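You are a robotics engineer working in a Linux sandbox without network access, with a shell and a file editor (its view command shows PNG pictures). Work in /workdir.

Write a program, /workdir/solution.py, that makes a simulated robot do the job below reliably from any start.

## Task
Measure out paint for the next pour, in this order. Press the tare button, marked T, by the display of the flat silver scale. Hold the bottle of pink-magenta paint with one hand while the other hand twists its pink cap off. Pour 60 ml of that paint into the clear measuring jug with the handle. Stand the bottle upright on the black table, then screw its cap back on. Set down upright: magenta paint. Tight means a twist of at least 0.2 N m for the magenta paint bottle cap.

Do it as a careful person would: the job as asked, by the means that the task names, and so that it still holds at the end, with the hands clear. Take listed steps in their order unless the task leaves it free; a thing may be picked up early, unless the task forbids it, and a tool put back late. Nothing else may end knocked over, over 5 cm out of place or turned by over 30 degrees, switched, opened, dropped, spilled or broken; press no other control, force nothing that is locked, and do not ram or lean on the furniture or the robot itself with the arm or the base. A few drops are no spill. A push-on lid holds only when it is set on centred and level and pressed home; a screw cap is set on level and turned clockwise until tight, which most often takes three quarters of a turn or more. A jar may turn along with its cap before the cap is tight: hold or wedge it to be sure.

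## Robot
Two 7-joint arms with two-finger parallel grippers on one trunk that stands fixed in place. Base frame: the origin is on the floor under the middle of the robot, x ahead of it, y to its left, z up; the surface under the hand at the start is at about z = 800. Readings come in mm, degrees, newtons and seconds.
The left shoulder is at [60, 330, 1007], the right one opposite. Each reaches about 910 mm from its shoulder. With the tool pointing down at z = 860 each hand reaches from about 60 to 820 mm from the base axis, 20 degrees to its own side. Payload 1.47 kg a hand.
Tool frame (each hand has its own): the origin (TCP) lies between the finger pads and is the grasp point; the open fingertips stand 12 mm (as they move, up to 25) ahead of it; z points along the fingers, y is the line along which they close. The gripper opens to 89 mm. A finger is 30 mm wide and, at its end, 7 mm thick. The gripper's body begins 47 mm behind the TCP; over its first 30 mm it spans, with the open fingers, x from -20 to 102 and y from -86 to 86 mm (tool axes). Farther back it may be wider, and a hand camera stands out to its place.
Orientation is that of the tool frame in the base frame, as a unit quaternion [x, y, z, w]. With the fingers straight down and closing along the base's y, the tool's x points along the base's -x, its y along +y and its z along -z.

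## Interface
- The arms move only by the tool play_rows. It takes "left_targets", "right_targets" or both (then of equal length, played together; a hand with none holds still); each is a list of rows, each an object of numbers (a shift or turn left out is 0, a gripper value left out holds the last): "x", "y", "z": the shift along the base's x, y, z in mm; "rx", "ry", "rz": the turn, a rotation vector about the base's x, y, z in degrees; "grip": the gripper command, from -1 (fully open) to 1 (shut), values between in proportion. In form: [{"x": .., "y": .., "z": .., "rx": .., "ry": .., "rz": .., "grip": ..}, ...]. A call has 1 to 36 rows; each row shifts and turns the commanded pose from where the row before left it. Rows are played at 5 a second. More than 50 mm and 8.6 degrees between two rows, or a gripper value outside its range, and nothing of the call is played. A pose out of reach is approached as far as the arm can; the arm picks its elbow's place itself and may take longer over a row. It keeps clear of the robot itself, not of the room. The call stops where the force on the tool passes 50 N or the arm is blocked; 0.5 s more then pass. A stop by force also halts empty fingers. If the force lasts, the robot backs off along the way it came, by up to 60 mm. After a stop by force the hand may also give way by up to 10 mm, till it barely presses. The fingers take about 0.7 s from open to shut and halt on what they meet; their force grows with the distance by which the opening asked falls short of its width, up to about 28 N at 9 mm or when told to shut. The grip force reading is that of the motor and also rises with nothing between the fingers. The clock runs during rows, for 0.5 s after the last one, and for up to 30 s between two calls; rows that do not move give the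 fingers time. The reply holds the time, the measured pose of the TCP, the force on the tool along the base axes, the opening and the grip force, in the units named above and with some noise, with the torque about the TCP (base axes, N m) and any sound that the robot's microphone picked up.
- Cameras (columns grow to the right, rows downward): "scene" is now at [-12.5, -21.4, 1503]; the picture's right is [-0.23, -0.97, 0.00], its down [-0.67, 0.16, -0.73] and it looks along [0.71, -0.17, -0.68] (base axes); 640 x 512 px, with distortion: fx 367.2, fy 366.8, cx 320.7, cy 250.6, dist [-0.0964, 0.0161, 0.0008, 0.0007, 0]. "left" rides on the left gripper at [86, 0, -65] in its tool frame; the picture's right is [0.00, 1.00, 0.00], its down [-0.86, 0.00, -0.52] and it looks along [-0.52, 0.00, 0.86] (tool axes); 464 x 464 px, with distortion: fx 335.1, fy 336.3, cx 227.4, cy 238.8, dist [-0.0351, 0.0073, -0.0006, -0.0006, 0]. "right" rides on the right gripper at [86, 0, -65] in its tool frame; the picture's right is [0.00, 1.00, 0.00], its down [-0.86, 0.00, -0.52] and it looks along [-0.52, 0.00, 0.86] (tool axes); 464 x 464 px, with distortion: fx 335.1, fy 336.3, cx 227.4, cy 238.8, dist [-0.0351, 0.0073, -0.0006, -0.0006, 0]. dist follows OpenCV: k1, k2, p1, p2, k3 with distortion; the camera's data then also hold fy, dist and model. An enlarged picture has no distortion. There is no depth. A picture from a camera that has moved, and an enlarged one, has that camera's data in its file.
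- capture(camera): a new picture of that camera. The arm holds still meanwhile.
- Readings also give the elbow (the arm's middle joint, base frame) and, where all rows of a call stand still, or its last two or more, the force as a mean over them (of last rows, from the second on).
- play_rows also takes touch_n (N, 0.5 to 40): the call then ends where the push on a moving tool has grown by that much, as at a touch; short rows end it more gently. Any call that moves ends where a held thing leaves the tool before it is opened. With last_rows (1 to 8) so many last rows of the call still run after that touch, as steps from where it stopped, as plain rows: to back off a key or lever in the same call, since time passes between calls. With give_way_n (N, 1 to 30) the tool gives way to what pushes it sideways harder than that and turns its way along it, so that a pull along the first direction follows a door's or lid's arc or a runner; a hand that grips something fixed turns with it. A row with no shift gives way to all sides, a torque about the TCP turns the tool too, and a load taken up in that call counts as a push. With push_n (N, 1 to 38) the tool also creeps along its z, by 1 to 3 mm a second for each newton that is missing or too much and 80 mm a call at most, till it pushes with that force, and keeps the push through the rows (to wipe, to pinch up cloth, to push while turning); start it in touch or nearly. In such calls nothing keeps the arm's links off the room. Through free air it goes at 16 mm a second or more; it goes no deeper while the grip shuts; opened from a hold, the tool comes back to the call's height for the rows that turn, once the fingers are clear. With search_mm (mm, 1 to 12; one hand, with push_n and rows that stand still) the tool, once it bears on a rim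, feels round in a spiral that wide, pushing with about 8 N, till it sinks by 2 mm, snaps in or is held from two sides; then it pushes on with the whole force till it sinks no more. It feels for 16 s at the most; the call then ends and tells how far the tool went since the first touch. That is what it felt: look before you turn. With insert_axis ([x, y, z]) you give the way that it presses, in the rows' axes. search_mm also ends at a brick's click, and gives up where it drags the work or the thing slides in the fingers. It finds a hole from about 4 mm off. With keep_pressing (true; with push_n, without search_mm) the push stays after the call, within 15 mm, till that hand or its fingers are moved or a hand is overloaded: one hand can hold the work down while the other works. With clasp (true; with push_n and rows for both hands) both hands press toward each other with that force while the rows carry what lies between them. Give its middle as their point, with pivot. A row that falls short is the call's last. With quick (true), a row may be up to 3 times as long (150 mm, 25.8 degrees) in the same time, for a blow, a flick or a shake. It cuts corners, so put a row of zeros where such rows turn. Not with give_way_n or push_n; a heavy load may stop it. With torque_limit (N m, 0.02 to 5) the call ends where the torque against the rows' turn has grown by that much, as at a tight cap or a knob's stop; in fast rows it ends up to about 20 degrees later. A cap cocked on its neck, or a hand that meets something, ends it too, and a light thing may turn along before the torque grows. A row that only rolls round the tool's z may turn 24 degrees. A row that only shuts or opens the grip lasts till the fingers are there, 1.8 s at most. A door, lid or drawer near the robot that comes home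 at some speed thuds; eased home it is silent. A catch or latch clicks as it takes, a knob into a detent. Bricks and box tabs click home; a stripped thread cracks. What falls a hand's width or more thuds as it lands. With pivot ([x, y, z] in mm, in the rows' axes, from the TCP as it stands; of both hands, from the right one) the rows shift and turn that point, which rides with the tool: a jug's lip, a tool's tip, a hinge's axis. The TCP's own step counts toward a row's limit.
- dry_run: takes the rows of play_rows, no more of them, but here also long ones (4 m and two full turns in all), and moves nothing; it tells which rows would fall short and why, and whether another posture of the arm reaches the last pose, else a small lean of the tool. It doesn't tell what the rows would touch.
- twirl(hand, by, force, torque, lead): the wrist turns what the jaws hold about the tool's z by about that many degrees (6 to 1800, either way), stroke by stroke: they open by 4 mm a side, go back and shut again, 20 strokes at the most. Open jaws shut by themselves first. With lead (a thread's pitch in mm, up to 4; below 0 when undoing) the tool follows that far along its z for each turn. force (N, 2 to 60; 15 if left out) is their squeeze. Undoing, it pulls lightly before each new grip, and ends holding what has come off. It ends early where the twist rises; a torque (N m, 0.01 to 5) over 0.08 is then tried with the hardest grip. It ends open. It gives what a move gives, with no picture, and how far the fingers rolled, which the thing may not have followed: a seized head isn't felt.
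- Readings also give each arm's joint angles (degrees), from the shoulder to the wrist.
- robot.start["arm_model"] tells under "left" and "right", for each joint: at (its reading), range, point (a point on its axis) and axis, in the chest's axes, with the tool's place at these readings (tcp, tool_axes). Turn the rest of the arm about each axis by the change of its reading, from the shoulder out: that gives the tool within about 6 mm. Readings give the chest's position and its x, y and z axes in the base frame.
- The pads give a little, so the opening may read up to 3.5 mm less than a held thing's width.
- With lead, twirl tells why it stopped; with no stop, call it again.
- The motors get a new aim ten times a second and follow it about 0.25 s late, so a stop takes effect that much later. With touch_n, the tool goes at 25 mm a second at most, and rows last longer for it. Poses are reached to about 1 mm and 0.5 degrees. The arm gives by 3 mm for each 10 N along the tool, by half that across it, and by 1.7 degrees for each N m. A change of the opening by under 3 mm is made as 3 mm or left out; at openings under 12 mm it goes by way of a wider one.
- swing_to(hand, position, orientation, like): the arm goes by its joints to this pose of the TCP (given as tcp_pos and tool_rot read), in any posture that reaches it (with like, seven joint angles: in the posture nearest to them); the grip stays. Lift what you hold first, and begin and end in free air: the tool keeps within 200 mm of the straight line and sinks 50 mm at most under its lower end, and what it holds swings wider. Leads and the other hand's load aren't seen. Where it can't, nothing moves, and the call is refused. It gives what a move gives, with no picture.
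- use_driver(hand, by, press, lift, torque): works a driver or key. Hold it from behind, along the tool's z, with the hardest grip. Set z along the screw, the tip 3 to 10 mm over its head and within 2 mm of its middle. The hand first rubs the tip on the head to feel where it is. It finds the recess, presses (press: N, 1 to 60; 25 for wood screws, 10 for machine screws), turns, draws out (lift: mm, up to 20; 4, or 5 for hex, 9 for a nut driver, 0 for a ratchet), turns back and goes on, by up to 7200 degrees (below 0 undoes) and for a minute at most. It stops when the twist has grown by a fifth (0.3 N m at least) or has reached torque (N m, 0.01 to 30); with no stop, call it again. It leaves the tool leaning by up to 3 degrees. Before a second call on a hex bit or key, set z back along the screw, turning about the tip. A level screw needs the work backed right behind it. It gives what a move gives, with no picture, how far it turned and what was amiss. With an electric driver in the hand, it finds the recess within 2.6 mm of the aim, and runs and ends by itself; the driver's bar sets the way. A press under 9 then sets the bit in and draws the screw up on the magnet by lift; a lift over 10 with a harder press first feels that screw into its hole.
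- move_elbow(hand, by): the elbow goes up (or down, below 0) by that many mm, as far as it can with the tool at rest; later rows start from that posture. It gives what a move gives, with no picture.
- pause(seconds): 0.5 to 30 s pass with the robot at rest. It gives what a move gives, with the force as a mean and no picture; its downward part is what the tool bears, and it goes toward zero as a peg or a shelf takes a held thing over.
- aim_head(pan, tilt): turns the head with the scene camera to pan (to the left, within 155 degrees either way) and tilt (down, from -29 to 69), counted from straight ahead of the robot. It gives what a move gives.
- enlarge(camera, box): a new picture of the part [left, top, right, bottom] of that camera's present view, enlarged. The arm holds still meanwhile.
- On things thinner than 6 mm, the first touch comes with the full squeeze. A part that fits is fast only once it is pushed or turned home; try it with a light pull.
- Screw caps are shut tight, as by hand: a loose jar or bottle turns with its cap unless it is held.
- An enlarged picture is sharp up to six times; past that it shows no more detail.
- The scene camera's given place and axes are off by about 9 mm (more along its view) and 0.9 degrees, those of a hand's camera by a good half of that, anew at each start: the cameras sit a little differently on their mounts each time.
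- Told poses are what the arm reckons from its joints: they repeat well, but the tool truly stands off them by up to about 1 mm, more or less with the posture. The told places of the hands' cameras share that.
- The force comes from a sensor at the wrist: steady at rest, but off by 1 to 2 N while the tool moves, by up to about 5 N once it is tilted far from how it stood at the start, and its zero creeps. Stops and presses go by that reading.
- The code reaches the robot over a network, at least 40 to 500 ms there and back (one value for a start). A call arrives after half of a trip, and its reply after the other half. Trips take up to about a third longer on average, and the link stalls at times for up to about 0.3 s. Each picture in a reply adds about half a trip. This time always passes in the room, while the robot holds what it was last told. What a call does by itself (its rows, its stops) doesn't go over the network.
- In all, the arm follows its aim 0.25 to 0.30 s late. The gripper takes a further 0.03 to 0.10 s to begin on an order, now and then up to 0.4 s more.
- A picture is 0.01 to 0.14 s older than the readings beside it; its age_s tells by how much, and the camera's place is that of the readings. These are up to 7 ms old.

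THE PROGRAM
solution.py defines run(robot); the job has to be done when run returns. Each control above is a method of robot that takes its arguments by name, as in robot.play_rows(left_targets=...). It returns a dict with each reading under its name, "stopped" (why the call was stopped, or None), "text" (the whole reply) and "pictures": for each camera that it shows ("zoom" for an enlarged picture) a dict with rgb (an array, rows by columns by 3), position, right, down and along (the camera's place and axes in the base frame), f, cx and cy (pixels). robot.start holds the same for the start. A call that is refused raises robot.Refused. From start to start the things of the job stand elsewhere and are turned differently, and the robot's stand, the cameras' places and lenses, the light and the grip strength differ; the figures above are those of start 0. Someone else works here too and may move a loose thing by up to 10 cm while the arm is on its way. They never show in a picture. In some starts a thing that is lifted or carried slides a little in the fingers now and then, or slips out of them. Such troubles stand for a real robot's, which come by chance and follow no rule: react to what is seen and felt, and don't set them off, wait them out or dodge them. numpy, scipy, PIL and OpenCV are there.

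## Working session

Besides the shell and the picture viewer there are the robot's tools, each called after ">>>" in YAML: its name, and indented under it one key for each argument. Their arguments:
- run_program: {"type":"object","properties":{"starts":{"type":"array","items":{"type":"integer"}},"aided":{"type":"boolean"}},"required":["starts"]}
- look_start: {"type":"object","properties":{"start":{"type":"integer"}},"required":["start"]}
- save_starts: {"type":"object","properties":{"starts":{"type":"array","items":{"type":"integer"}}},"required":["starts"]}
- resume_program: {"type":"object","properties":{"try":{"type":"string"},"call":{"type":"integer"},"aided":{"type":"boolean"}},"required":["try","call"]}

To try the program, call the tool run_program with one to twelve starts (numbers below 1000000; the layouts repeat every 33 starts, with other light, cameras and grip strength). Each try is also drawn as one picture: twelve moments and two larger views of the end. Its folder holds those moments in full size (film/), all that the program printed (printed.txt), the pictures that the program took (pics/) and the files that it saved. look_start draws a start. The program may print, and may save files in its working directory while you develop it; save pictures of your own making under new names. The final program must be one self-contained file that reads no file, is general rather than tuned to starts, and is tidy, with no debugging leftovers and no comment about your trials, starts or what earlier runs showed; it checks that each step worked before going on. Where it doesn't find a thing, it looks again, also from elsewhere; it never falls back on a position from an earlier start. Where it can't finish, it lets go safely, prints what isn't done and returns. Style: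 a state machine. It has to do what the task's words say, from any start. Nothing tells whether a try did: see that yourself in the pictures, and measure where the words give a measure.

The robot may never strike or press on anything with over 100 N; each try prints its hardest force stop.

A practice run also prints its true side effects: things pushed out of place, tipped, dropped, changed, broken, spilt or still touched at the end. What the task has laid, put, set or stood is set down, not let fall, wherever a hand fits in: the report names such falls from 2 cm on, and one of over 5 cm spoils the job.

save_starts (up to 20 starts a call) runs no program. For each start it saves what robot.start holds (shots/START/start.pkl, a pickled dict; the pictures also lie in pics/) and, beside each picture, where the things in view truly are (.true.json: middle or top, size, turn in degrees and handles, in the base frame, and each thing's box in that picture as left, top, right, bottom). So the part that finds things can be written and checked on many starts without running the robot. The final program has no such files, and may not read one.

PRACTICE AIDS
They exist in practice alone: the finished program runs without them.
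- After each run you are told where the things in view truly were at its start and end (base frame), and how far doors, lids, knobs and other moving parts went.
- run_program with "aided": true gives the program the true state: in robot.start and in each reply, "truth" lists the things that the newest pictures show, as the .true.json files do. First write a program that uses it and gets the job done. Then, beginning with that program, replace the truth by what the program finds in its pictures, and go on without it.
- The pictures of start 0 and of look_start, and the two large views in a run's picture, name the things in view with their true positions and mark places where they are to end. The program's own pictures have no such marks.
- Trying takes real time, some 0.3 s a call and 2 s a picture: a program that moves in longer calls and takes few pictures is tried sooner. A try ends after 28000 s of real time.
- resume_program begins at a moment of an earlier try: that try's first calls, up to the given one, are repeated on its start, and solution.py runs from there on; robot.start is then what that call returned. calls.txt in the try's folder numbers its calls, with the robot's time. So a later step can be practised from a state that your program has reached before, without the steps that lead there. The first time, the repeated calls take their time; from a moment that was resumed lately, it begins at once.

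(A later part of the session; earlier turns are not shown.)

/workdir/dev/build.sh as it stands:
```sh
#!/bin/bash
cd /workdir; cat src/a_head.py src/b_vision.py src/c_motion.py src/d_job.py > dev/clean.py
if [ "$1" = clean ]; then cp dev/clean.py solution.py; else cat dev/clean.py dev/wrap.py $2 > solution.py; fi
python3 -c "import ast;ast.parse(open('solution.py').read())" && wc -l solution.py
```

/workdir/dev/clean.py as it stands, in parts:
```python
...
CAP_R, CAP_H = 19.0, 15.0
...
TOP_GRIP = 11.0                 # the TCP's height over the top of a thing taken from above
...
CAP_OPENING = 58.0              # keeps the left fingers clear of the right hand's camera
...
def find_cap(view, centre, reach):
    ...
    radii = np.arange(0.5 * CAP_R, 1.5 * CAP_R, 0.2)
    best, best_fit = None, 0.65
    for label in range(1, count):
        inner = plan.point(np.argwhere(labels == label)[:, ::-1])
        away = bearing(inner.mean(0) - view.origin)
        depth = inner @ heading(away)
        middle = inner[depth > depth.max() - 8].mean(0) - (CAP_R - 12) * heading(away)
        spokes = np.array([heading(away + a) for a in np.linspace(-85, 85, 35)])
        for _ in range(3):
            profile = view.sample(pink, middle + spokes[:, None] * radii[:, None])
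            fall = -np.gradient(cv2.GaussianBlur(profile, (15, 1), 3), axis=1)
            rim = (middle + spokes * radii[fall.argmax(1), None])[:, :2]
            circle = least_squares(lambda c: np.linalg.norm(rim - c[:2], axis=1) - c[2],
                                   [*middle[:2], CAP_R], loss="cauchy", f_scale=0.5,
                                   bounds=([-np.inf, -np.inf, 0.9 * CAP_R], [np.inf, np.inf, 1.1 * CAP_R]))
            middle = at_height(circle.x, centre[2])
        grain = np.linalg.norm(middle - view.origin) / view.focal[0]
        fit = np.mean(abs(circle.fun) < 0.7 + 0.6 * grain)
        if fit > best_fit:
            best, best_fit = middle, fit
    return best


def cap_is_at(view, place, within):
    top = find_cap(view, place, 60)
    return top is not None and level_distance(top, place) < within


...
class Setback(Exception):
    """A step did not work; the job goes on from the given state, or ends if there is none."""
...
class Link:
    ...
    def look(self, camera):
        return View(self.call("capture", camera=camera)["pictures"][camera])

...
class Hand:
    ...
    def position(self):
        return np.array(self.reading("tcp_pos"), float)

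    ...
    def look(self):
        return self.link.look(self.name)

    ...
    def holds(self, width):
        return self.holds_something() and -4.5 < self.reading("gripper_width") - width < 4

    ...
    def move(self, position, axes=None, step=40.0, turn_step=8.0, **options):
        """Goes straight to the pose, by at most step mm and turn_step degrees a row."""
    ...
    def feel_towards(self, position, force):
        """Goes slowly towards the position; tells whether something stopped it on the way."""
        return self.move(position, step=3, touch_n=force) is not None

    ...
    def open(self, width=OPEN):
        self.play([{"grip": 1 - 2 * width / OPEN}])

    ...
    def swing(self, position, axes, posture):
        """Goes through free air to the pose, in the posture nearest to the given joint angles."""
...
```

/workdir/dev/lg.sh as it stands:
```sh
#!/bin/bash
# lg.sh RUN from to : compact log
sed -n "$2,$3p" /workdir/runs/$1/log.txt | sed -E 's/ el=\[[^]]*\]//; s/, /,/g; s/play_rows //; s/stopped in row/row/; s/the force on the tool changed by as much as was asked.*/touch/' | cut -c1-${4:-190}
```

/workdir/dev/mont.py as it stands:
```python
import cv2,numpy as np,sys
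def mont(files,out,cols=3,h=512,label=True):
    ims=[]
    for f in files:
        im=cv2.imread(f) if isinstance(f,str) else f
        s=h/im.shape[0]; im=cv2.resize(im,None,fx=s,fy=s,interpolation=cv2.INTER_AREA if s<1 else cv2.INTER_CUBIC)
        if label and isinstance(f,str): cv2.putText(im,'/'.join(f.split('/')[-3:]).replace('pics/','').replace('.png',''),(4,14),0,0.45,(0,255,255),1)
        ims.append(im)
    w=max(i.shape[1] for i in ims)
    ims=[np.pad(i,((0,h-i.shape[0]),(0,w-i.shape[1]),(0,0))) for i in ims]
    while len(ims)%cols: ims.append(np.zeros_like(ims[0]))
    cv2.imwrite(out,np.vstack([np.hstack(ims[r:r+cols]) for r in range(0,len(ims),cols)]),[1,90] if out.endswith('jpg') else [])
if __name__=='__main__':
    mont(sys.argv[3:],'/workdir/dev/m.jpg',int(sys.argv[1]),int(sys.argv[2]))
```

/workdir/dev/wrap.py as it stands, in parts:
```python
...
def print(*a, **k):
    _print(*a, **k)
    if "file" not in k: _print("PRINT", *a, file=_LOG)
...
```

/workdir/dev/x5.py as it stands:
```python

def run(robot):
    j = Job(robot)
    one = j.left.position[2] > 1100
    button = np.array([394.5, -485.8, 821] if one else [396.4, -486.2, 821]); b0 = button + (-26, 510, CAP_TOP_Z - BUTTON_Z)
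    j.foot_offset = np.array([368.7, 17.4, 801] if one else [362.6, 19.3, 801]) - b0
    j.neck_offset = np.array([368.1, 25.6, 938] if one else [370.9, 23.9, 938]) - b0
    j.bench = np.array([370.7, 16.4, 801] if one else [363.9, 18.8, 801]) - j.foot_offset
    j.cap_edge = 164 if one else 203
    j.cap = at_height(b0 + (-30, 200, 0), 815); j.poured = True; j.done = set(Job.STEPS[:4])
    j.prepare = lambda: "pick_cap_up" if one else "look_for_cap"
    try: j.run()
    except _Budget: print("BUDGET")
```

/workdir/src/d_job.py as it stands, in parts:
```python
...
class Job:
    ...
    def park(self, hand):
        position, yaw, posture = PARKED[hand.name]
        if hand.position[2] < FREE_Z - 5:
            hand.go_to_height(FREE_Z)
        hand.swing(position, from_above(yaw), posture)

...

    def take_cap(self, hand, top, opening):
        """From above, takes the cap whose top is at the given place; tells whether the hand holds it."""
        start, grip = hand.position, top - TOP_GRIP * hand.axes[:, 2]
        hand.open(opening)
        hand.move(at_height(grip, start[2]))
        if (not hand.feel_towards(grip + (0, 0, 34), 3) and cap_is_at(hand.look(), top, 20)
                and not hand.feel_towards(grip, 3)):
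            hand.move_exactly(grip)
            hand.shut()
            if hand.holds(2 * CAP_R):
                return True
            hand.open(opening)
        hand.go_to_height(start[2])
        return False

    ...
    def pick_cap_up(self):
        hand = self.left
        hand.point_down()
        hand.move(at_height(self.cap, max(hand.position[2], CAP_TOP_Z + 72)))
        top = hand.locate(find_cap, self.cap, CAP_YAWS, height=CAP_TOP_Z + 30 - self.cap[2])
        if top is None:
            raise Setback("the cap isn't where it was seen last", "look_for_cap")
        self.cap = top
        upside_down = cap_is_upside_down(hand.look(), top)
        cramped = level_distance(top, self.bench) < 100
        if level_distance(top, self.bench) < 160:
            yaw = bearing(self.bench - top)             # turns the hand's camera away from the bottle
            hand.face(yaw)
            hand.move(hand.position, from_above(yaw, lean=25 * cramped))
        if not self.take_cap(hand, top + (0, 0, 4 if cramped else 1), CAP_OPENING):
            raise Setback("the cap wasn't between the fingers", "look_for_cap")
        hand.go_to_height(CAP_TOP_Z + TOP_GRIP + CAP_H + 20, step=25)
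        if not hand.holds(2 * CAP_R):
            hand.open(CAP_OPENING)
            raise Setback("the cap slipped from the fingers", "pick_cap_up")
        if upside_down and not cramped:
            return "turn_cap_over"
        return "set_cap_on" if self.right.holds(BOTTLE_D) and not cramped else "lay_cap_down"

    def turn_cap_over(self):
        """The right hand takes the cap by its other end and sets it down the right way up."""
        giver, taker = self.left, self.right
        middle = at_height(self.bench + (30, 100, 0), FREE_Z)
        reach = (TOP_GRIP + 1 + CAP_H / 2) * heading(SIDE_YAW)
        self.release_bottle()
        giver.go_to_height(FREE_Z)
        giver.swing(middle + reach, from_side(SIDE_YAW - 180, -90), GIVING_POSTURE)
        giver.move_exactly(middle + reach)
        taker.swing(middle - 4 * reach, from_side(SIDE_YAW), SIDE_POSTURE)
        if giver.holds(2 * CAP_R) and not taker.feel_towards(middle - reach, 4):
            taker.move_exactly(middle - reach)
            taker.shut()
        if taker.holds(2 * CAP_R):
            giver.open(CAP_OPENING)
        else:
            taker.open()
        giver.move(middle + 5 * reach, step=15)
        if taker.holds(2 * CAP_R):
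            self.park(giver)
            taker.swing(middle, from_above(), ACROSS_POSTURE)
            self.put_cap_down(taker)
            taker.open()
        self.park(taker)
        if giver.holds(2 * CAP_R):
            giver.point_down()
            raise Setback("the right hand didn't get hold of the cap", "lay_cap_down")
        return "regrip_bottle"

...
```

>>> resume_program:
  try: "026_start1"
  call: 256
  aided: true

```text
start 1: the program ran to its end; ended at 548 s after 105 calls; force stops 0; side effects: bottle magenta/cap was dropped, not set down; picture: runs/027_start1/film.png
truly, at the start (base frame, mm): scale tare button middle [394.0, -485.0, 819.0], slid to -0.0 (shut 0.0, open 2.0); magenta paint bottle middle [305.0, 21.0, 867.0], turned 167.0 degrees; measuring jug middle [498.0, -445.0, 890.0], turned -90.0 degrees; painting table middle [700.0, 400.0, 400.0], turned -90.0 degrees; magenta paint bottle cap middle [305.0, 21.0, 931.0], turned 167.0 degrees
truly, at the end (base frame, mm): scale tare button middle [394.0, -485.0, 819.0], slid to -0.0 (shut 0.0, open 2.0); magenta paint bottle middle [371.0, 25.0, 867.0], turned 175.0 degrees; measuring jug middle [498.0, -445.0, 890.0], turned -90.0 degrees; painting table middle [700.0, 400.0, 400.0], turned -90.0 degrees; magenta paint bottle cap middle [371.0, 25.0, 931.0], turned -19.0 degrees; aqua stirring stick middle [541.0, 62.0, 853.0], turned -107.0 degrees; aqua paint cup middle [545.0, 73.0, 840.0], turned -90.0 degrees; blue stirring stick middle [629.0, 117.0, 856.0], turned -35.0 degrees; blue paint cup middle [612.0, 124.0, 840.0], turned -90.0 degrees; painting spatula middle [581.0, 222.0, 810.0], turned -169.0 degrees; teal stirring stick middle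 [695.0, 73.0, 853.0], turned -77.0 degrees; teal paint cup middle [693.0, 84.0, 840.0], turned -90.0 degrees; plastic paint spreader middle [670.0, -130.0, 804.0], turned -20.0 degrees
truly, parts that move: scale tare button slides from 0 (shut) to 2 (open) mm: -0 at the start, -0 to 1.1 on the way, -0 at the end
The job is done.
```

```bash
cd /workdir; ls runs | tail -2; dev/lg.sh 027_start1 1 140 215 | grep -v "capture\|aim_head" | sed -E 's/ q=\[[^]]*\]//; s/\[tle [^]]*\] tilt 0\]//' | sed -n 8,75p
```

```text
026_start4
027_start1
      find_cap -> None
9 t=334.8 pick_cap_up>locate>face L p=[357.5,302.2,967.7] w=58.0 g=0.0 F=[0.2,0.0,0.1]  [cap [365.0,305.0,807.0] tilt 180]
      find_cap -> [365.9 301.2 815. ]
   LOCATE -> [363.  306.6 815. ]
      find_cap -> [365.9 301.1 815. ]
12 t=336.4 pick_cap_up>take_cap>open L p=[357.5,302.1,967.7] w=58.0 g=0.1 F=[0.1,0.0,-0.1]  [cap [365.0,305.0,807.0] tilt 180]
13 t=337.3 pick_cap_up>take_cap L p=[362.9,306.9,967.6] w=58.0 g=0.0 F=[0.2,0.0,0.0]  [cap [365.0,305.0,807.0] tilt 180]
14 t=345.3 pick_cap_up>take_cap>feel_towards L p=[362.5,306.8,860.5] w=58.0 g=0.1 F=[0.1,0.0,-0.2]  [cap [365.0,305.0,807.0] tilt 180]
      find_cap -> [366.8 302.  816. ]
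16 t=348.7 pick_cap_up>take_cap>feel_towards L p=[363.5,307.1,826.4] w=58.0 g=0.0 F=[0.2,0.0,0.0]  [cap [365.0,305.0,807.0] tilt 180]
17 t=349.7 pick_cap_up>take_cap>move_exactly L p=[363.1,306.1,827.5] w=58.0 g=0.1 F=[0.0,-0.3,0.0]  [cap [365.0,305.0,807.0] tilt 180]
18 t=350.6 pick_cap_up>take_cap>move_exactly L p=[363.7,306.9,826.5] w=58.0 g=0.0 F=[0.2,0.0,-0.1]  [cap [365.0,305.0,807.0] tilt 180]
19 t=351.5 pick_cap_up>take_cap>move_exactly L p=[363.1,306.2,827.6] w=58.0 g=0.1 F=[0.1,0.0,-0.4]  [cap [365.0,305.0,807.0] tilt 180]
20 t=352.5 pick_cap_up>take_cap>move_exactly L p=[363.1,306.1,826.5] w=58.0 g=0.1 F=[0.1,0.0,-0.1]  [cap [365.0,305.0,807.0] tilt 180]
21 t=353.6 pick_cap_up>take_cap>shut L p=[363.1,306.1,826.5] w=37.6 g=27.8 F=[0.1,-0.1,-0.1]  [cap [363.0,305.0,808.0] tilt 180]
22 t=355.8 pick_cap_up>go_to_height L p=[363.1,306.5,984.0] w=37.6 g=27.9 F=[-0.2,-0.1,-0.3]  [cap [363.0,305.0,965.0] tilt 180]
23 t=357.1 turn_cap_over>release_bottle>stand_bottle R p=[370.6,21.0,857.6] w=88.8 g=0.1 F=[-2.1,-0.6,0.0]  [cap [363.0,305.0,965.0] tilt 180]
24 t=358.8 turn_cap_over>release_bottle>stand_bottle R p=[381.3,-37.8,858.3] w=88.8 g=0.1 F=[-1.8,-0.4,0.3]  [cap [363.0,305.0,965.0] tilt 180]
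25 t=359.7 turn_cap_over>release_bottle>open R p=[381.3,-37.6,858.2] w=88.8 g=0.0 F=[-1.8,-0.6,0.2]  [cap [363.0,305.0,965.0] tilt 180]
26 t=362.3 turn_cap_over>release_bottle>go_to_height R p=[381.1,-37.6,1120.1] w=88.8 g=0.1 F=[-2.0,-0.6,-0.1]  [cap [363.0,305.0,965.0] tilt 180]
27 t=364.8 turn_cap_over>go_to_height L p=[362.2,306.7,1119.4] w=37.6 g=27.7 F=[0.3,-0.1,-0.2]  [cap [362.0,305.0,1100.0] tilt 180]
28 t=367.8 turn_cap_over>swing swing_to L p=[397.3,142.6,1119.9] w=37.6 g=28.1 F=[0.0,-0.1,0.2]  [cap [402.0,124.0,1120.0] tilt 91]
29 t=368.7 turn_cap_over>move_exactly L p=[397.5,142.6,1119.8] w=37.6 g=27.5 F=[0.1,-0.3,0.3]  [cap [402.0,124.0,1120.0] tilt 91]
30 t=369.9 turn_cap_over>swing swing_to R p=[414.2,46.1,1120.1] w=88.8 g=0.1 F=[-1.7,-0.5,0.2]  [cap [402.0,124.0,1120.0] tilt 91]
31 t=374.7 turn_cap_over>feel_towards R p=[403.6,104.2,1120.0] w=88.8 g=0.1 F=[-1.8,-0.6,0.2]  [cap [402.0,124.0,1120.0] tilt 91]
32 t=375.6 turn_cap_over>move_exactly R p=[403.8,103.9,1120.0] w=88.8 g=0.1 F=[-1.6,-0.8,0.2]  [cap [402.0,124.0,1120.0] tilt 91]
33 t=377.5 turn_cap_over>shut R p=[404.9,103.3,1120.1] w=37.6 g=27.3 F=[-1.7,-0.6,0.4]  [cap [402.0,124.0,1120.0] tilt 91]
34 t=378.6 turn_cap_over>open L p=[397.3,142.2,1119.7] w=57.6 g=0.1 F=[0.0,-0.2,0.2]  [cap [402.0,124.0,1120.0] tilt 91]
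35 t=380.6 turn_cap_over L p=[383.4,219.4,1119.5] w=57.6 g=0.1 F=[0.2,-0.1,0.5]  [cap [402.0,124.0,1120.0] tilt 91]
36 t=383.4 turn_cap_over>park>swing swing_to L p=[330.4,300.8,1199.5] w=57.6 g=0.1 F=[0.4,0.4,-0.3]  [cap [402.0,124.0,1120.0] tilt 91]
37 t=386.4 turn_cap_over>swing swing_to R p=[400.8,123.4,1120.0] w=37.6 g=27.9 F=[-0.1,0.4,-0.1]  [cap [401.0,123.0,1099.0] tilt 0]
38 t=388.1 turn_cap_over>put_cap_down R p=[360.7,213.2,1125.5] w=37.6 g=28.0 F=[3.3,-24.7,-7.1] | right hand out of reach,approached as far as the arm can: row 5 (row 5: the arm would meet
39 t=389.1 turn_cap_over>put_cap_down R p=[358.2,210.1,1121.2] w=37.6 g=27.7 F=[5.0,-21.5,-2.6] | right hand out of reach,approached as far as the arm can: row 1 (row 1: the arm would meet
40 t=390.3 turn_cap_over>put_cap_down>feel_towards R p=[358.3,210.3,1119.8] w=37.6 g=27.9 F=[0.4,-0.7,0.6] STOP row 3 (right hand): touch
41 t=391.5 turn_cap_over>put_cap_down>open R p=[357.9,210.8,1120.3] w=57.6 g=0.1 F=[-0.6,-0.3,-1.0] | heard: thud  [cap [356.0,193.0,807.0] tilt 0]
42 t=392.4 turn_cap_over>put_cap_down>go_to_height R p=[357.9,210.7,1120.3] w=57.6 g=0.2 F=[-0.5,-0.6,-0.9]  [cap [356.0,193.0,807.0] tilt 0]
43 t=393.8 turn_cap_over>open R p=[358.4,210.4,1119.8] w=88.4 g=0.2 F=[1.9,-1.6,-1.1]  [cap [356.0,193.0,807.0] tilt 0]
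44 t=396.8 turn_cap_over>park>swing swing_to R p=[300.8,-520.4,1129.4] w=88.8 g=0.1 F=[0.3,0.3,0.1]  [cap [356.0,193.0,807.0] tilt 0]
45 t=397.7 regrip_bottle>come_behind_bottle>go_to_height R p=[300.0,-519.9,1120.7] w=88.8 g=0.0 F=[0.3,0.4,0.5]  [cap [356.0,193.0,807.0] tilt 0]
46 t=401.2 regrip_bottle>come_behind_bottle>swing swing_to R p=[381.2,-38.4,1119.5] w=88.8 g=0.1 F=[-2.2,-0.5,0.4]  [cap [356.0,193.0,807.0] tilt 0]
47 t=402.9 regrip_bottle>come_behind_bottle R p=[381.3,-38.3,993.5] w=88.8 g=0.1 F=[-1.9,-0.6,0.3]  [cap [356.0,193.0,807.0] tilt 0]
48 t=410.8 regrip_bottle>feel_towards R p=[381.7,-37.4,889.7] w=88.8 g=0.1 F=[-1.8,-0.6,0.1]  [cap [356.0,193.0,807.0] tilt 0]
49 t=413.6 regrip_bottle>feel_towards R p=[381.8,-37.5,860.4] w=88.8 g=0.1 F=[-2.5,-0.7,0.2]  [cap [356.0,193.0,807.0] tilt 0]
50 t=414.5 regrip_bottle>move_exactly R p=[381.5,-38.6,857.6] w=88.8 g=0.1 F=[-2.0,-0.6,0.1]  [cap [356.0,193.0,807.0] tilt 0]
51 t=415.4 regrip_bottle>move_exactly R p=[380.5,-38.0,857.6] w=88.8 g=0.1 F=[-2.1,-0.9,0.2]  [cap [356.0,193.0,807.0] tilt 0]
52 t=416.4 regrip_bottle>move_exactly R p=[381.9,-37.4,858.7] w=88.8 g=0.0 F=[-2.0,-0.8,0.2]  [cap [356.0,193.0,807.0] tilt 0]
53 t=417.3 regrip_bottle>move_exactly R p=[380.7,-38.2,857.6] w=88.8 g=0.0 F=[-1.9,-0.7,0.3]  [cap [356.0,193.0,807.0] tilt 0]
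      find_foot -> [371.2  17.2 801. ]
55 t=422.6 regrip_bottle>close_on_bottle>feel_towards R p=[372.3,23.2,857.4] w=88.8 g=0.1 F=[-2.0,-0.5,0.3]  [cap [356.0,193.0,807.0] tilt 0]
56 t=423.6 regrip_bottle>close_on_bottle>move_exactly R p=[371.8,22.1,858.5] w=88.8 g=0.1 F=[-2.0,-0.6,0.4]  [cap [356.0,193.0,807.0] tilt 0]
57 t=424.5 regrip_bottle>close_on_bottle>move_exactly R p=[371.6,22.1,858.3] w=88.8 g=0.0 F=[-2.1,-0.5,0.2]  [cap [356.0,193.0,807.0] tilt 0]
58 t=426.4 regrip_bottle>close_on_bottle>shut R p=[371.3,22.2,858.4] w=52.4 g=27.3 F=[-2.9,-1.4,3.3]  [cap [356.0,193.0,807.0] tilt 0]
59 t=427.7 pick_cap_up L p=[340.4,223.3,1201.5] w=57.6 g=0.0 F=[0.3,0.2,-0.3]  [cap [356.0,193.0,807.0] tilt 0]
60 t=430.5 pick_cap_up>locate L p=[340.7,223.0,968.6] w=57.6 g=0.1 F=[0.3,-0.1,-0.2]  [cap [356.0,193.0,807.0] tilt 0]
61 t=431.6 pick_cap_up>locate>face L p=[340.6,222.9,968.9] w=57.6 g=0.1 F=[0.2,-0.1,-0.3]  [cap [356.0,193.0,807.0] tilt 0]
      find_cap -> [348.5 192.7 815. ]
63 t=433.6 pick_cap_up>locate L p=[348.8,193.5,967.7] w=57.6 g=0.0 F=[0.2,0.1,-0.1]  [cap [356.0,193.0,807.0] tilt 0]
      find_cap -> [349. 192. 815.]
65 t=435.3 pick_cap_up>locate>face L p=[348.7,193.6,967.5] w=57.6 g=0.0 F=[0.3,-0.2,-0.2]  [cap [356.0,193.0,807.0] tilt 0]
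      find_cap -> [352.6 188.9 815. ]
67 t=437.1 pick_cap_up>locate>face L p=[348.5,193.4,967.8] w=57.6 g=0.0 F=[0.2,0.0,-0.2]  [cap [356.0,193.0,807.0] tilt 0]
      find_cap -> [357.1 189.1 815. ]
   LOCATE -> [354.6 194.6 815. ]
      find_cap -> [357.2 189.2 815. ]
70 t=438.7 pick_cap_up>take_cap>open L p=[348.6,193.4,967.9] w=57.6 g=0.1 F=[0.3,-0.2,-0.2]  [cap [356.0,193.0,807.0] tilt 0]
71 t=440.4 pick_cap_up>take_cap L p=[353.8,194.8,967.8] w=57.6 g=0.0 F=[0.0,0.0,-0.4]  [cap [356.0,193.0,807.0] tilt 0]
72 t=448.4 pick_cap_up>take_cap>feel_towards L p=[354.0,194.2,859.1] w=57.6 g=0.0 F=[0.2,0.0,-0.2]  [cap [356.0,193.0,807.0] tilt 0]
      find_cap -> [356.4 188.9 816. ]
```

View /workdir/runs/027_start1/film.png

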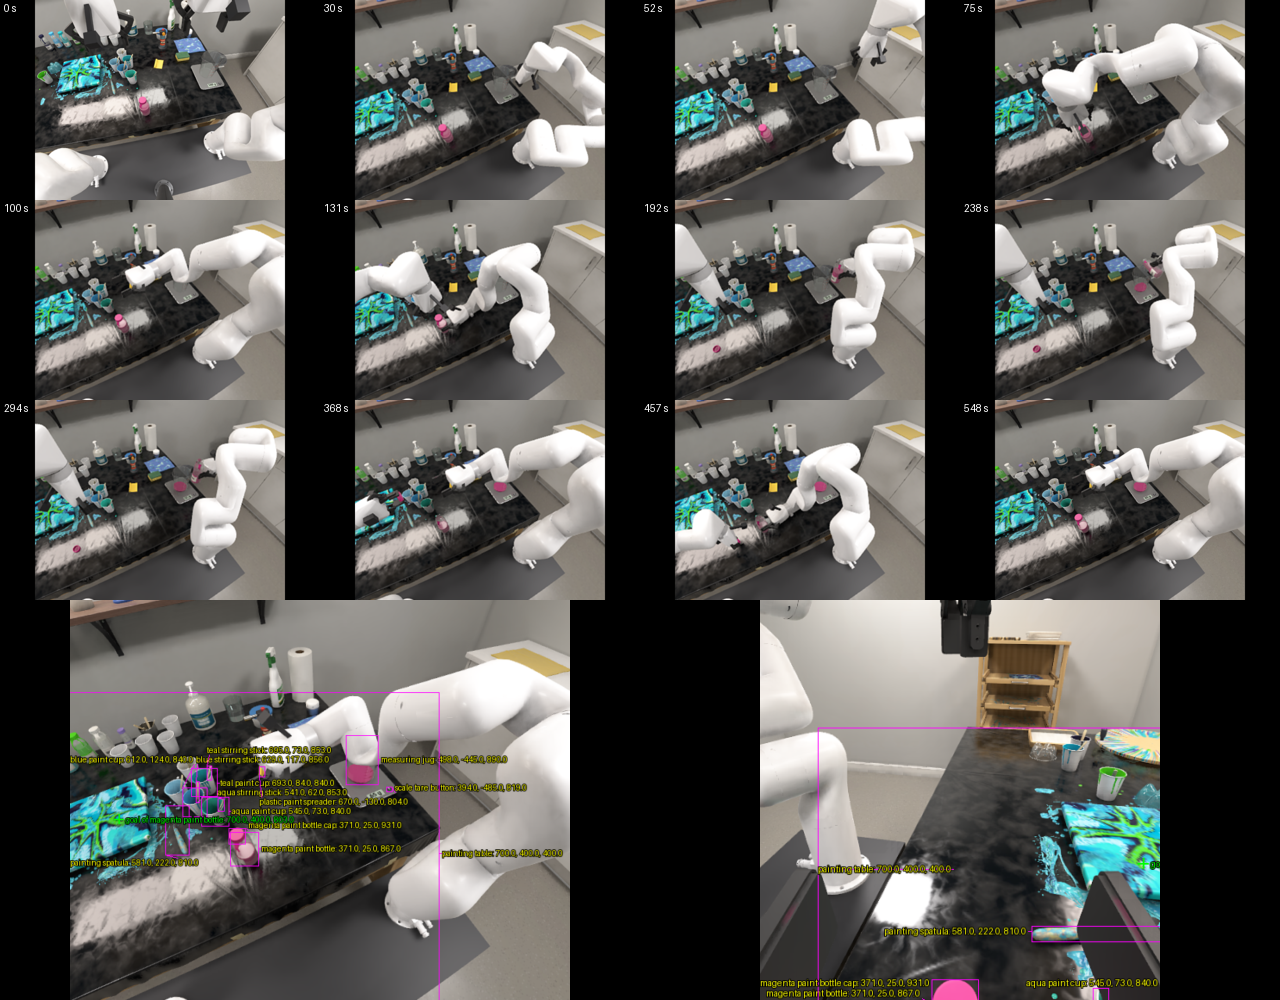

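```bash
cd /workdir; python3 - <<'E'
def sub(f,a,b):
    s=open(f).read(); assert s.count(a)==1,(f,a,s.count(a)); open(f,'w').write(s.replace(a,b))
D='src/d_job.py'
sub(D,'''        if hand.holds(2 * CAP_R):
            hand.feel_towards(self.cap, 3)
        else:
            print("put cap down: the cap slipped from the fingers")
''','''        for _ in range(3):
            if hand.holds(2 * CAP_R) and hand.position[2] > self.cap[2] + TOP_GRIP + 8:
                hand.feel_towards(self.cap, 3)
        if not hand.holds(2 * CAP_R):
            print("put cap down: the cap slipped from the fingers")
        elif hand.position[2] > self.cap[2] + TOP_GRIP + 15:
            raise Setback("the cap doesn't get down to the table")
''')
sub(D,'''            self.park(giver)
            taker.swing(middle''','''            self.park(giver)
            giver.move(giver.position + (0, 220, 0))
            taker.swing(middle''')
E
dev/build.sh dev dev/x5.py
```

```text
1209 solution.py
```

>>> resume_program:
  try: "026_start1"
  call: 256
  aided: true

```text
start 1: the program ran to its end; ended at 545 s after 106 calls; force stops 0; side effects: none; picture: runs/028_start1/film.png
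truly, at the start (base frame, mm): scale tare button middle [394.0, -485.0, 819.0], slid to -0.0 (shut 0.0, open 2.0); magenta paint bottle middle [305.0, 21.0, 867.0], turned 167.0 degrees; measuring jug middle [498.0, -445.0, 890.0], turned -90.0 degrees; painting table middle [700.0, 400.0, 400.0], turned -90.0 degrees; magenta paint bottle cap middle [305.0, 21.0, 931.0], turned 167.0 degrees
truly, at the end (base frame, mm): scale tare button middle [394.0, -485.0, 819.0], slid to -0.0 (shut 0.0, open 2.0); magenta paint bottle middle [372.0, 24.0, 867.0], turned 174.0 degrees; measuring jug middle [498.0, -445.0, 890.0], turned -90.0 degrees; painting table middle [700.0, 400.0, 400.0], turned -90.0 degrees; magenta paint bottle cap middle [372.0, 24.0, 931.0], turned -15.0 degrees; aqua stirring stick middle [541.0, 62.0, 853.0], turned -107.0 degrees; aqua paint cup middle [545.0, 73.0, 840.0], turned -90.0 degrees; blue stirring stick middle [629.0, 117.0, 856.0], turned -35.0 degrees; blue paint cup middle [612.0, 124.0, 840.0], turned -90.0 degrees; painting spatula middle [581.0, 222.0, 810.0], turned -169.0 degrees; teal stirring stick middle [695.0, 73.0, 853.0], turned -77.0 degrees; teal paint cup middle [693.0, 84.0, 840.0], turned -90.0 degrees; plastic paint spreader middle [670.0, -130.0, 804.0], turned -20.0 degrees
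truly, parts that move: scale tare button slides from 0 (shut) to 2 (open) mm: -0 at the start, -0 to -0 on the way, -0 at the end
The job is done.
```

```bash
cd /workdir; dev/lg.sh 028_start1 1 140 235 | grep "turn_cap" | sed -E 's/\[tle [^]]*\] tilt 0\]//' | sed -n 10,30p; grep -n "^35[0-5] " runs/026_start15/log.txt | cut -c1-100
```

```text
29 t=368.0 turn_cap_over>move_exactly L p=[396.3,142.5,1119.2] w=37.6 g=27.9 F=[0.3,-0.1,0.3] q=[3,-29,-12,152,87,85,-34]  [cap [402.0,123.0,1119.0] tilt 90]
30 t=369.4 turn_cap_over>swing swing_to R p=[414.5,46.7,1120.1] w=88.8 g=0.1 F=[-1.9,-0.7,-0.1] q=[25,-3,-5,129,96,82,-126]  [cap [402.0,123.0,1120.0] tilt 90]
31 t=374.1 turn_cap_over>feel_towards R p=[404.1,104.0,1119.8] w=88.8 g=0.0 F=[-1.7,-0.5,0.5] q=[29,0,0,126,101,75,-127]  [cap [402.0,123.0,1120.0] tilt 90]
32 t=375.1 turn_cap_over>move_exactly R p=[404.3,103.7,1120.0] w=88.8 g=0.0 F=[-1.8,-0.6,0.5] q=[29,0,0,126,101,75,-127]  [cap [402.0,123.0,1120.0] tilt 90]
33 t=376.0 turn_cap_over>move_exactly R p=[403.3,104.4,1120.0] w=88.8 g=0.1 F=[-1.9,-0.8,0.5] q=[29,-1,0,126,101,75,-127]  [cap [402.0,123.0,1120.0] tilt 90]
34 t=376.9 turn_cap_over>move_exactly R p=[404.4,103.7,1119.9] w=88.8 g=0.0 F=[-1.9,-0.6,0.4] q=[29,0,0,126,101,75,-127]  [cap [402.0,123.0,1120.0] tilt 90]
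35 t=377.9 turn_cap_over>move_exactly R p=[404.2,103.8,1119.9] w=88.8 g=0.2 F=[-1.9,-0.9,0.2] q=[29,0,0,126,101,75,-127]  [cap [402.0,123.0,1120.0] tilt 90]
36 t=379.8 turn_cap_over>shut R p=[404.4,103.8,1119.9] w=37.6 g=27.5 F=[0.6,-0.9,0.1] q=[29,-1,0,126,101,75,-127]  [cap [402.0,123.0,1120.0] tilt 90]
37 t=380.9 turn_cap_over>open L p=[396.7,142.0,1119.3] w=57.6 g=0.1 F=[-0.1,-0.4,0.3] q=[3,-28,-12,152,87,85,-34]  [cap [401.0,123.0,1120.0] tilt 90]
38 t=383.0 turn_cap_over L p=[383.8,219.9,1120.2] w=57.6 g=0.2 F=[0.1,-0.1,0.0] q=[-3,-27,-22,150,74,95,-34]  [cap [401.0,123.0,1120.0] tilt 90]
39 t=385.8 turn_cap_over>park>swing swing_to L p=[330.0,300.0,1199.7] w=57.6 g=0.0 F=[0.1,0.0,-0.1] q=[30,-34,-14,107,-8,106,-133]  [cap [401.0,123.0,1120.0] tilt 90]
40 t=387.8 turn_cap_over L p=[330.3,520.5,1199.9] w=57.6 g=0.1 F=[0.0,0.0,-0.2] q=[29,-34,-38,99,-21,108,-161]  [cap [401.0,123.0,1120.0] tilt 90]
41 t=390.8 turn_cap_over>swing swing_to R p=[400.9,122.4,1120.2] w=37.6 g=27.5 F=[-0.1,0.3,-0.1] q=[45,22,11,64,-4,95,-125]  [cap [402.0,122.0,1100.0] tilt 0]
42 t=393.3 turn_cap_over>put_cap_down R p=[343.6,217.3,1119.7] w=37.6 g=27.9 F=[0.0,0.2,0.4] q=[60,47,11,22,-9,111,-115] | right hand out of reach,approached as far as the arm can: row 5 (row 5: the arm is stretched; short by 8.0 mm an
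43 t=397.1 turn_cap_over>put_cap_down R p=[338.7,223.0,850.6] w=37.6 g=26.9 F=[0.1,0.0,-0.2] q=[53,36,13,87,-9,58,-111]  [cap [339.0,223.0,831.0] tilt 0]
44 t=399.9 turn_cap_over>put_cap_down>feel_towards R p=[341.4,223.4,827.5] w=37.6 g=26.8 F=[-0.2,0.4,0.5] q=[53,38,13,88,-10,55,-111] STOP row 11 (right hand): touch
45 t=401.8 turn_cap_over>put_cap_down>open R p=[341.3,223.4,827.5] w=57.6 g=0.1 F=[-0.1,0.1,0.1] q=[53,38,13,88,-10,55,-111]  [cap [342.0,223.0,807.0] tilt 0]
46 t=404.9 turn_cap_over>put_cap_down>go_to_height R p=[340.9,221.9,1118.1] w=57.6 g=0.1 F=[-0.1,0.2,-0.1] q=[59,47,16,22,-12,111,-114]  [cap [342.0,223.0,807.0] tilt 0]
47 t=406.2 turn_cap_over>open R p=[340.8,221.7,1118.2] w=88.4 g=0.0 F=[0.1,0.3,0.1] q=[59,47,16,23,-12,111,-114]  [cap [342.0,223.0,807.0] tilt 0]
48 t=409.3 turn_cap_over>park>swing swing_to R p=[299.7,-520.1,1129.3] w=88.4 g=0.2 F=[-0.1,0.4,0.3] q=[57,-67,-40,114,-42,119,-145] 
502:350 t=574.8 set_cap_on>cap_sits capture [tle [373.0, 23.0, 868.0] tilt 1] [cap [372.0, 17.0, 943
504:351 t=595.3 screw_cap_on>twirl twirl L p=[364.4, 24.5, 959.5] w=0.0 g=22.6 F=[-0.5, 0.1, -0.5] q
505:352 t=596.7 screw_cap_on>leave_cap>open play_rows L p=[364.5, 24.4, 959.1] w=57.5 g=0.1 F=[-0.4,
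506:353 t=598.7 screw_cap_on>leave_cap>go_to_height play_rows L p=[364.7, 23.8, 1009.8] w=57.5 g=0.0
507:354 t=598.7 screw_cap_on>cap_sits capture [tle [374.0, 23.0, 868.0] tilt 0] [cap [356.0, 87.0, 8
510:355 t=600.8 look_for_cap>park>go_to_height play_rows L p=[364.4, 24.2, 1120.4] w=57.5 g=0.1 F=[-
```

>>> resume_program:
  try: "026_start15"
  call: 354
  aided: true

```text
start 15: the program ran to its end; ended at 906 s after 186 calls; force stops 0; side effects: bottle magenta/cap tipped; picture: runs/029_start15/film.png
truly, at the start (base frame, mm): scale tare button middle [394.0, -485.0, 819.0], slid to -0.0 (shut 0.0, open 2.0); magenta paint bottle middle [345.0, -113.0, 867.0], turned -42.0 degrees; measuring jug middle [498.0, -445.0, 890.0], turned -90.0 degrees; painting table middle [700.0, 400.0, 400.0], turned -90.0 degrees; magenta paint bottle cap middle [345.0, -113.0, 931.0], turned -42.0 degrees; aqua stirring stick middle [541.0, 62.0, 853.0], turned -107.0 degrees; aqua paint cup middle [545.0, 73.0, 840.0], turned -90.0 degrees
truly, at the end (base frame, mm): scale tare button middle [394.0, -485.0, 819.0], slid to -0.0 (shut 0.0, open 2.0); magenta paint bottle middle [374.0, 24.0, 867.0], turned -37.0 degrees; measuring jug middle [498.0, -445.0, 890.0], turned -90.0 degrees; painting table middle [700.0, 400.0, 400.0], turned -90.0 degrees; magenta paint bottle cap middle [356.0, 87.0, 807.0], turned 6.0 degrees; aqua stirring stick middle [541.0, 62.0, 853.0], turned -107.0 degrees; aqua paint cup middle [545.0, 73.0, 840.0], turned -90.0 degrees; painting spatula middle [581.0, 222.0, 810.0], turned -169.0 degrees; scale middle [480.0, -430.0, 809.0], turned -90.0 degrees; blue stirring stick middle [629.0, 117.0, 856.0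], turned -35.0 degrees; blue paint cup middle [612.0, 124.0, 840.0], turned -90.0 degrees; teal stirring stick middle [695.0, 73.0, 853.0], turned -77.0 degrees; pale blue stirring stick middle [689.0, 167.0, 853.0], turned -66.0 degrees; teal paint cup middle [693.0, 84.0, 840.0], turned -90.0 degrees; pale blue paint cup middle [684.0, 177.0, 840.0], turned -90.0 degrees
truly, parts that move: scale tare button slides from 0 (shut) to 2 (open) mm: -0 at the start, -0 to 0.9 on the way, -0 at the end
pick cap up: the cap wasn't between the fingers
pick cap up: the cap wasn't between the fingers
pick cap up: the cap wasn't between the fingers
pick cap up: the cap wasn't between the fingers
pick cap up: the cap wasn't between the fingers
pick cap up: the cap wasn't between the fingers
look for cap: it was tried too often
Not done: screw the cap back on
```

```bash
cd /workdir; dev/lg.sh 029_start15 8 46 235 | sed -E 's/\[tle [^]]*\] tilt 0\]//' | grep -v capture; python3 dev/mont.py 3 460 $(ls runs/029_start15/pics/*_left.png | sed -n 2,10p)
```

```text
8 t=616.1 look_for_cap>survey aim_head  [cap [356.0,87.0,807.0] tilt 180]
      find_cap -> [335.9 100.8 815. ]
10 t=619.3 pick_cap_up L p=[336.4,101.9,1200.5] w=57.5 g=0.0 F=[-0.7,0.0,-0.8] q=[36,-17,3,96,1,102,-111]  [cap [356.0,87.0,807.0] tilt 180]
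11 t=622.1 pick_cap_up>locate L p=[336.0,100.4,967.3] w=57.5 g=0.1 F=[-0.5,0.0,-0.6] q=[36,-21,3,138,1,63,-111]  [cap [356.0,87.0,807.0] tilt 180]
12 t=623.3 pick_cap_up>locate>face L p=[335.9,100.0,967.3] w=57.5 g=0.0 F=[-0.6,0.0,-0.4] q=[39,-21,0,138,0,63,-131]  [cap [356.0,87.0,807.0] tilt 180]
      find_cap -> [335.8  91.  815. ]
14 t=625.4 pick_cap_up>locate>face L p=[335.8,100.3,967.3] w=57.5 g=0.2 F=[-0.5,-0.1,-0.8] q=[32,-22,7,138,3,63,-87]  [cap [356.0,87.0,807.0] tilt 180]
      find_cap -> None
16 t=627.3 pick_cap_up>locate>face L p=[335.6,99.7,967.8] w=57.5 g=0.0 F=[-0.4,0.0,-0.9] q=[25,-22,13,138,6,63,-45]  [cap [356.0,87.0,807.0] tilt 180]
      find_cap -> [349.8  72.5 815. ]
18 t=628.8 pick_cap_up>locate L p=[349.6,72.1,967.7] w=57.5 g=0.0 F=[-0.5,0.2,-0.6] q=[26,-16,15,133,5,63,-43]  [cap [356.0,87.0,807.0] tilt 180]
19 t=630.8 pick_cap_up>locate>face L p=[349.9,72.7,967.5] w=57.5 g=0.1 F=[-0.4,-0.1,-0.7] q=[37,-16,4,133,2,62,-130]  [cap [356.0,87.0,807.0] tilt 180]
      find_cap -> [339.1  90.1 815. ]
21 t=632.8 pick_cap_up>locate>face L p=[349.8,72.5,967.3] w=57.5 g=0.0 F=[-0.5,0.1,-0.7] q=[31,-16,10,133,3,62,-86]  [cap [356.0,87.0,807.0] tilt 180]
      find_cap -> [341.3  79.2 815. ]
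23 t=634.7 pick_cap_up>locate>face L p=[349.6,72.9,967.4] w=57.5 g=0.0 F=[-0.6,0.7,-0.9] q=[26,-16,15,133,5,63,-42]  [cap [356.0,87.0,807.0] tilt 180]
      find_cap -> [350.2  71.8 815. ]
   LOCATE -> [353.8  86.6 815. ]
      find_cap -> [350.2  71.7 815. ]
26 t=639.0 pick_cap_up>face L p=[349.8,72.8,968.2] w=57.5 g=0.0 F=[-0.4,0.1,-0.2] q=[0,-20,38,132,14,64,136]  [cap [356.0,87.0,807.0] tilt 180]
27 t=640.7 pick_cap_up L p=[349.6,73.2,967.8] w=57.5 g=0.0 F=[-0.7,0.7,-1.2] q=[10,-32,23,150,41,48,112]  [cap [356.0,87.0,807.0] tilt 180]
28 t=641.7 pick_cap_up>take_cap>open L p=[350.1,72.4,967.6] w=57.5 g=0.0 F=[-0.2,-0.1,-1.2] q=[10,-31,23,150,41,48,112]  [cap [356.0,87.0,807.0] tilt 180]
29 t=642.7 pick_cap_up>take_cap L p=[352.1,90.9,967.6] w=57.5 g=0.1 F=[0.1,-0.1,-1.1] q=[9,-33,21,151,40,49,110]  [cap [356.0,87.0,807.0] tilt 180]
30 t=650.5 pick_cap_up>take_cap>feel_towards L p=[352.4,91.5,862.5] w=57.5 g=0.0 F=[-0.1,0.0,-1.0] q=[14,-18,23,158,53,28,97]  [cap [356.0,87.0,807.0] tilt 180]
      find_cap -> None
32 t=652.5 pick_cap_up>take_cap>go_to_height L p=[351.4,91.8,968.2] w=57.5 g=0.1 F=[0.1,-0.1,-1.2] q=[9,-33,21,151,40,49,110]  [cap [356.0,87.0,807.0] tilt 180]
PRINT pick cap up: the cap wasn't between the fingers
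33 t=654.5 look_for_cap>park>go_to_height L p=[352.2,91.6,1119.5] w=57.5 g=0.0 F=[-0.1,-0.1,-1.6] q=[5,-36,16,129,31,73,119]  [cap [356.0,87.0,807.0] tilt 180]
34 t=660.4 look_for_cap>park>swing swing_to L p=[330.5,300.4,1200.9] w=57.5 g=0.0 F=[-0.4,-0.1,-0.8] q=[31,-34,-14,107,-8,106,-133] 
35 t=661.4 look_for_cap>release_bottle>open R p=[300.0,-520.3,1129.9] w=88.4 g=0.0 F=[-0.5,0.1,-0.4] q=[57,-67,-40,114,-42,119,-145] 
```

View /workdir/dev/m.jpg

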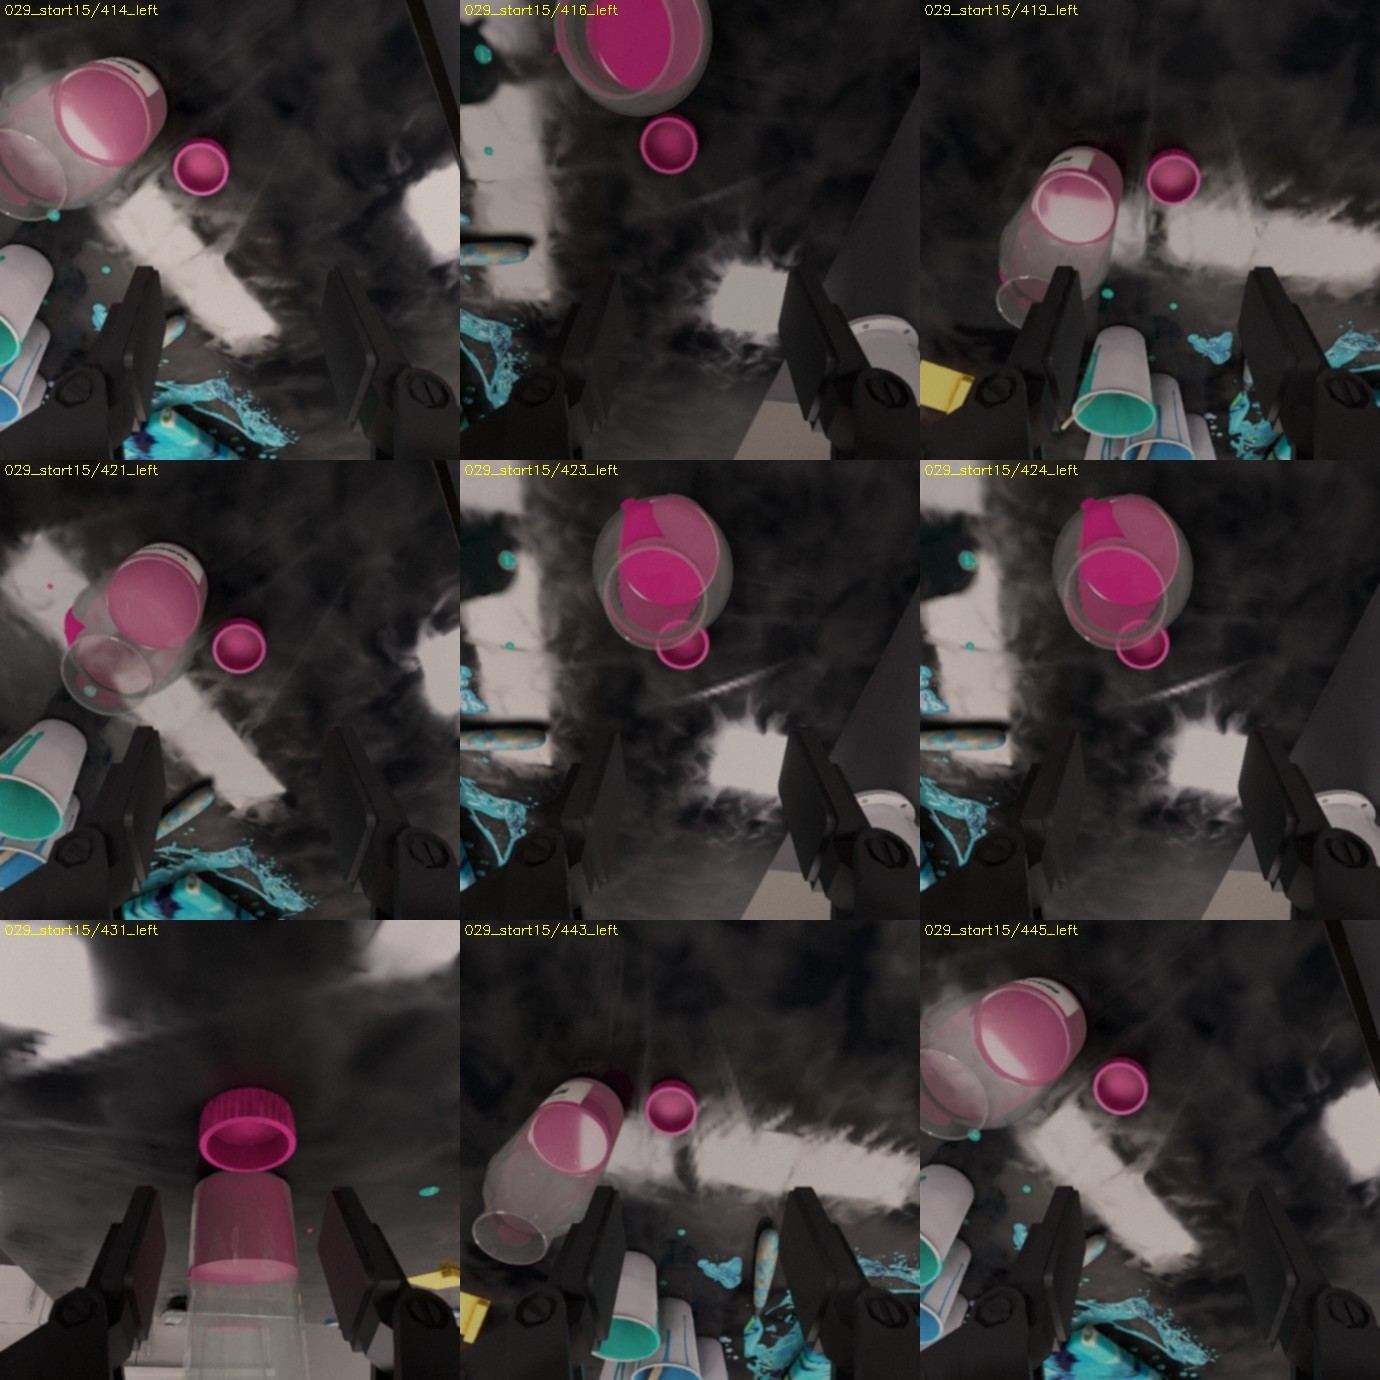

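```bash
cd /workdir; python3 - <<'E'
def sub(f,a,b):
    s=open(f).read(); assert s.count(a)==1,(f,a,s.count(a)); open(f,'w').write(s.replace(a,b))
D='src/d_job.py'
sub(D,'''    def take_cap(self, hand, top, opening):
''','''    def take_cap(self, hand, top, opening, last_look=True):
''')
sub(D,'''        if (not hand.feel_towards(grip + (0, 0, 34), 3) and cap_is_at(hand.look(), top, 20)
                and not hand.feel_towards(grip, 3)):
''','''        if (not hand.feel_towards(grip + (0, 0, 34), 3) and (not last_look or cap_is_at(hand.look(), top, 20))
                and not hand.feel_towards(grip, 3)):
''')
sub(D,'''4 if cramped else 1), CAP_OPENING):''','''4 if cramped else 1), CAP_OPENING, last_look=not cramped):''')
E
dev/build.sh dev dev/x5.py
```

```text
1209 solution.py
```

>>> resume_program:
  try: "026_start15"
  call: 354
  aided: true

```text
start 15: the program ran to its end; ended at 931 s after 158 calls; force stops 0; side effects: none; picture: runs/030_start15/film.png
truly, at the start (base frame, mm): scale tare button middle [394.0, -485.0, 819.0], slid to -0.0 (shut 0.0, open 2.0); magenta paint bottle middle [345.0, -113.0, 867.0], turned -42.0 degrees; measuring jug middle [498.0, -445.0, 890.0], turned -90.0 degrees; painting table middle [700.0, 400.0, 400.0], turned -90.0 degrees; magenta paint bottle cap middle [345.0, -113.0, 931.0], turned -42.0 degrees; aqua stirring stick middle [541.0, 62.0, 853.0], turned -107.0 degrees; aqua paint cup middle [545.0, 73.0, 840.0], turned -90.0 degrees
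truly, at the end (base frame, mm): scale tare button middle [394.0, -485.0, 819.0], slid to -0.0 (shut 0.0, open 2.0); magenta paint bottle middle [377.0, 25.0, 867.0], turned -36.0 degrees; measuring jug middle [498.0, -445.0, 890.0], turned -90.0 degrees; painting table middle [700.0, 400.0, 400.0], turned -90.0 degrees; magenta paint bottle cap middle [377.0, 25.0, 931.0], turned 96.0 degrees; aqua stirring stick middle [541.0, 62.0, 853.0], turned -107.0 degrees; aqua paint cup middle [545.0, 73.0, 840.0], turned -90.0 degrees; blue stirring stick middle [629.0, 117.0, 856.0], turned -35.0 degrees; blue paint cup middle [612.0, 124.0, 840.0], turned -90.0 degrees; painting spatula middle [581.0, 222.0, 810.0], turned -169.0 degrees; teal stirring stick middle [695.0, 73.0, 853.0], turned -77.0 degrees; teal paint cup middle [693.0, 84.0, 840.0], turned -90.0 degrees; plastic paint spreader middle [670.0, -130.0, 804.0], turned -20.0 degrees
truly, parts that move: scale tare button slides from 0 (shut) to 2 (open) mm: -0 at the start, -0 to -0 on the way, -0 at the end
The job is done.
```

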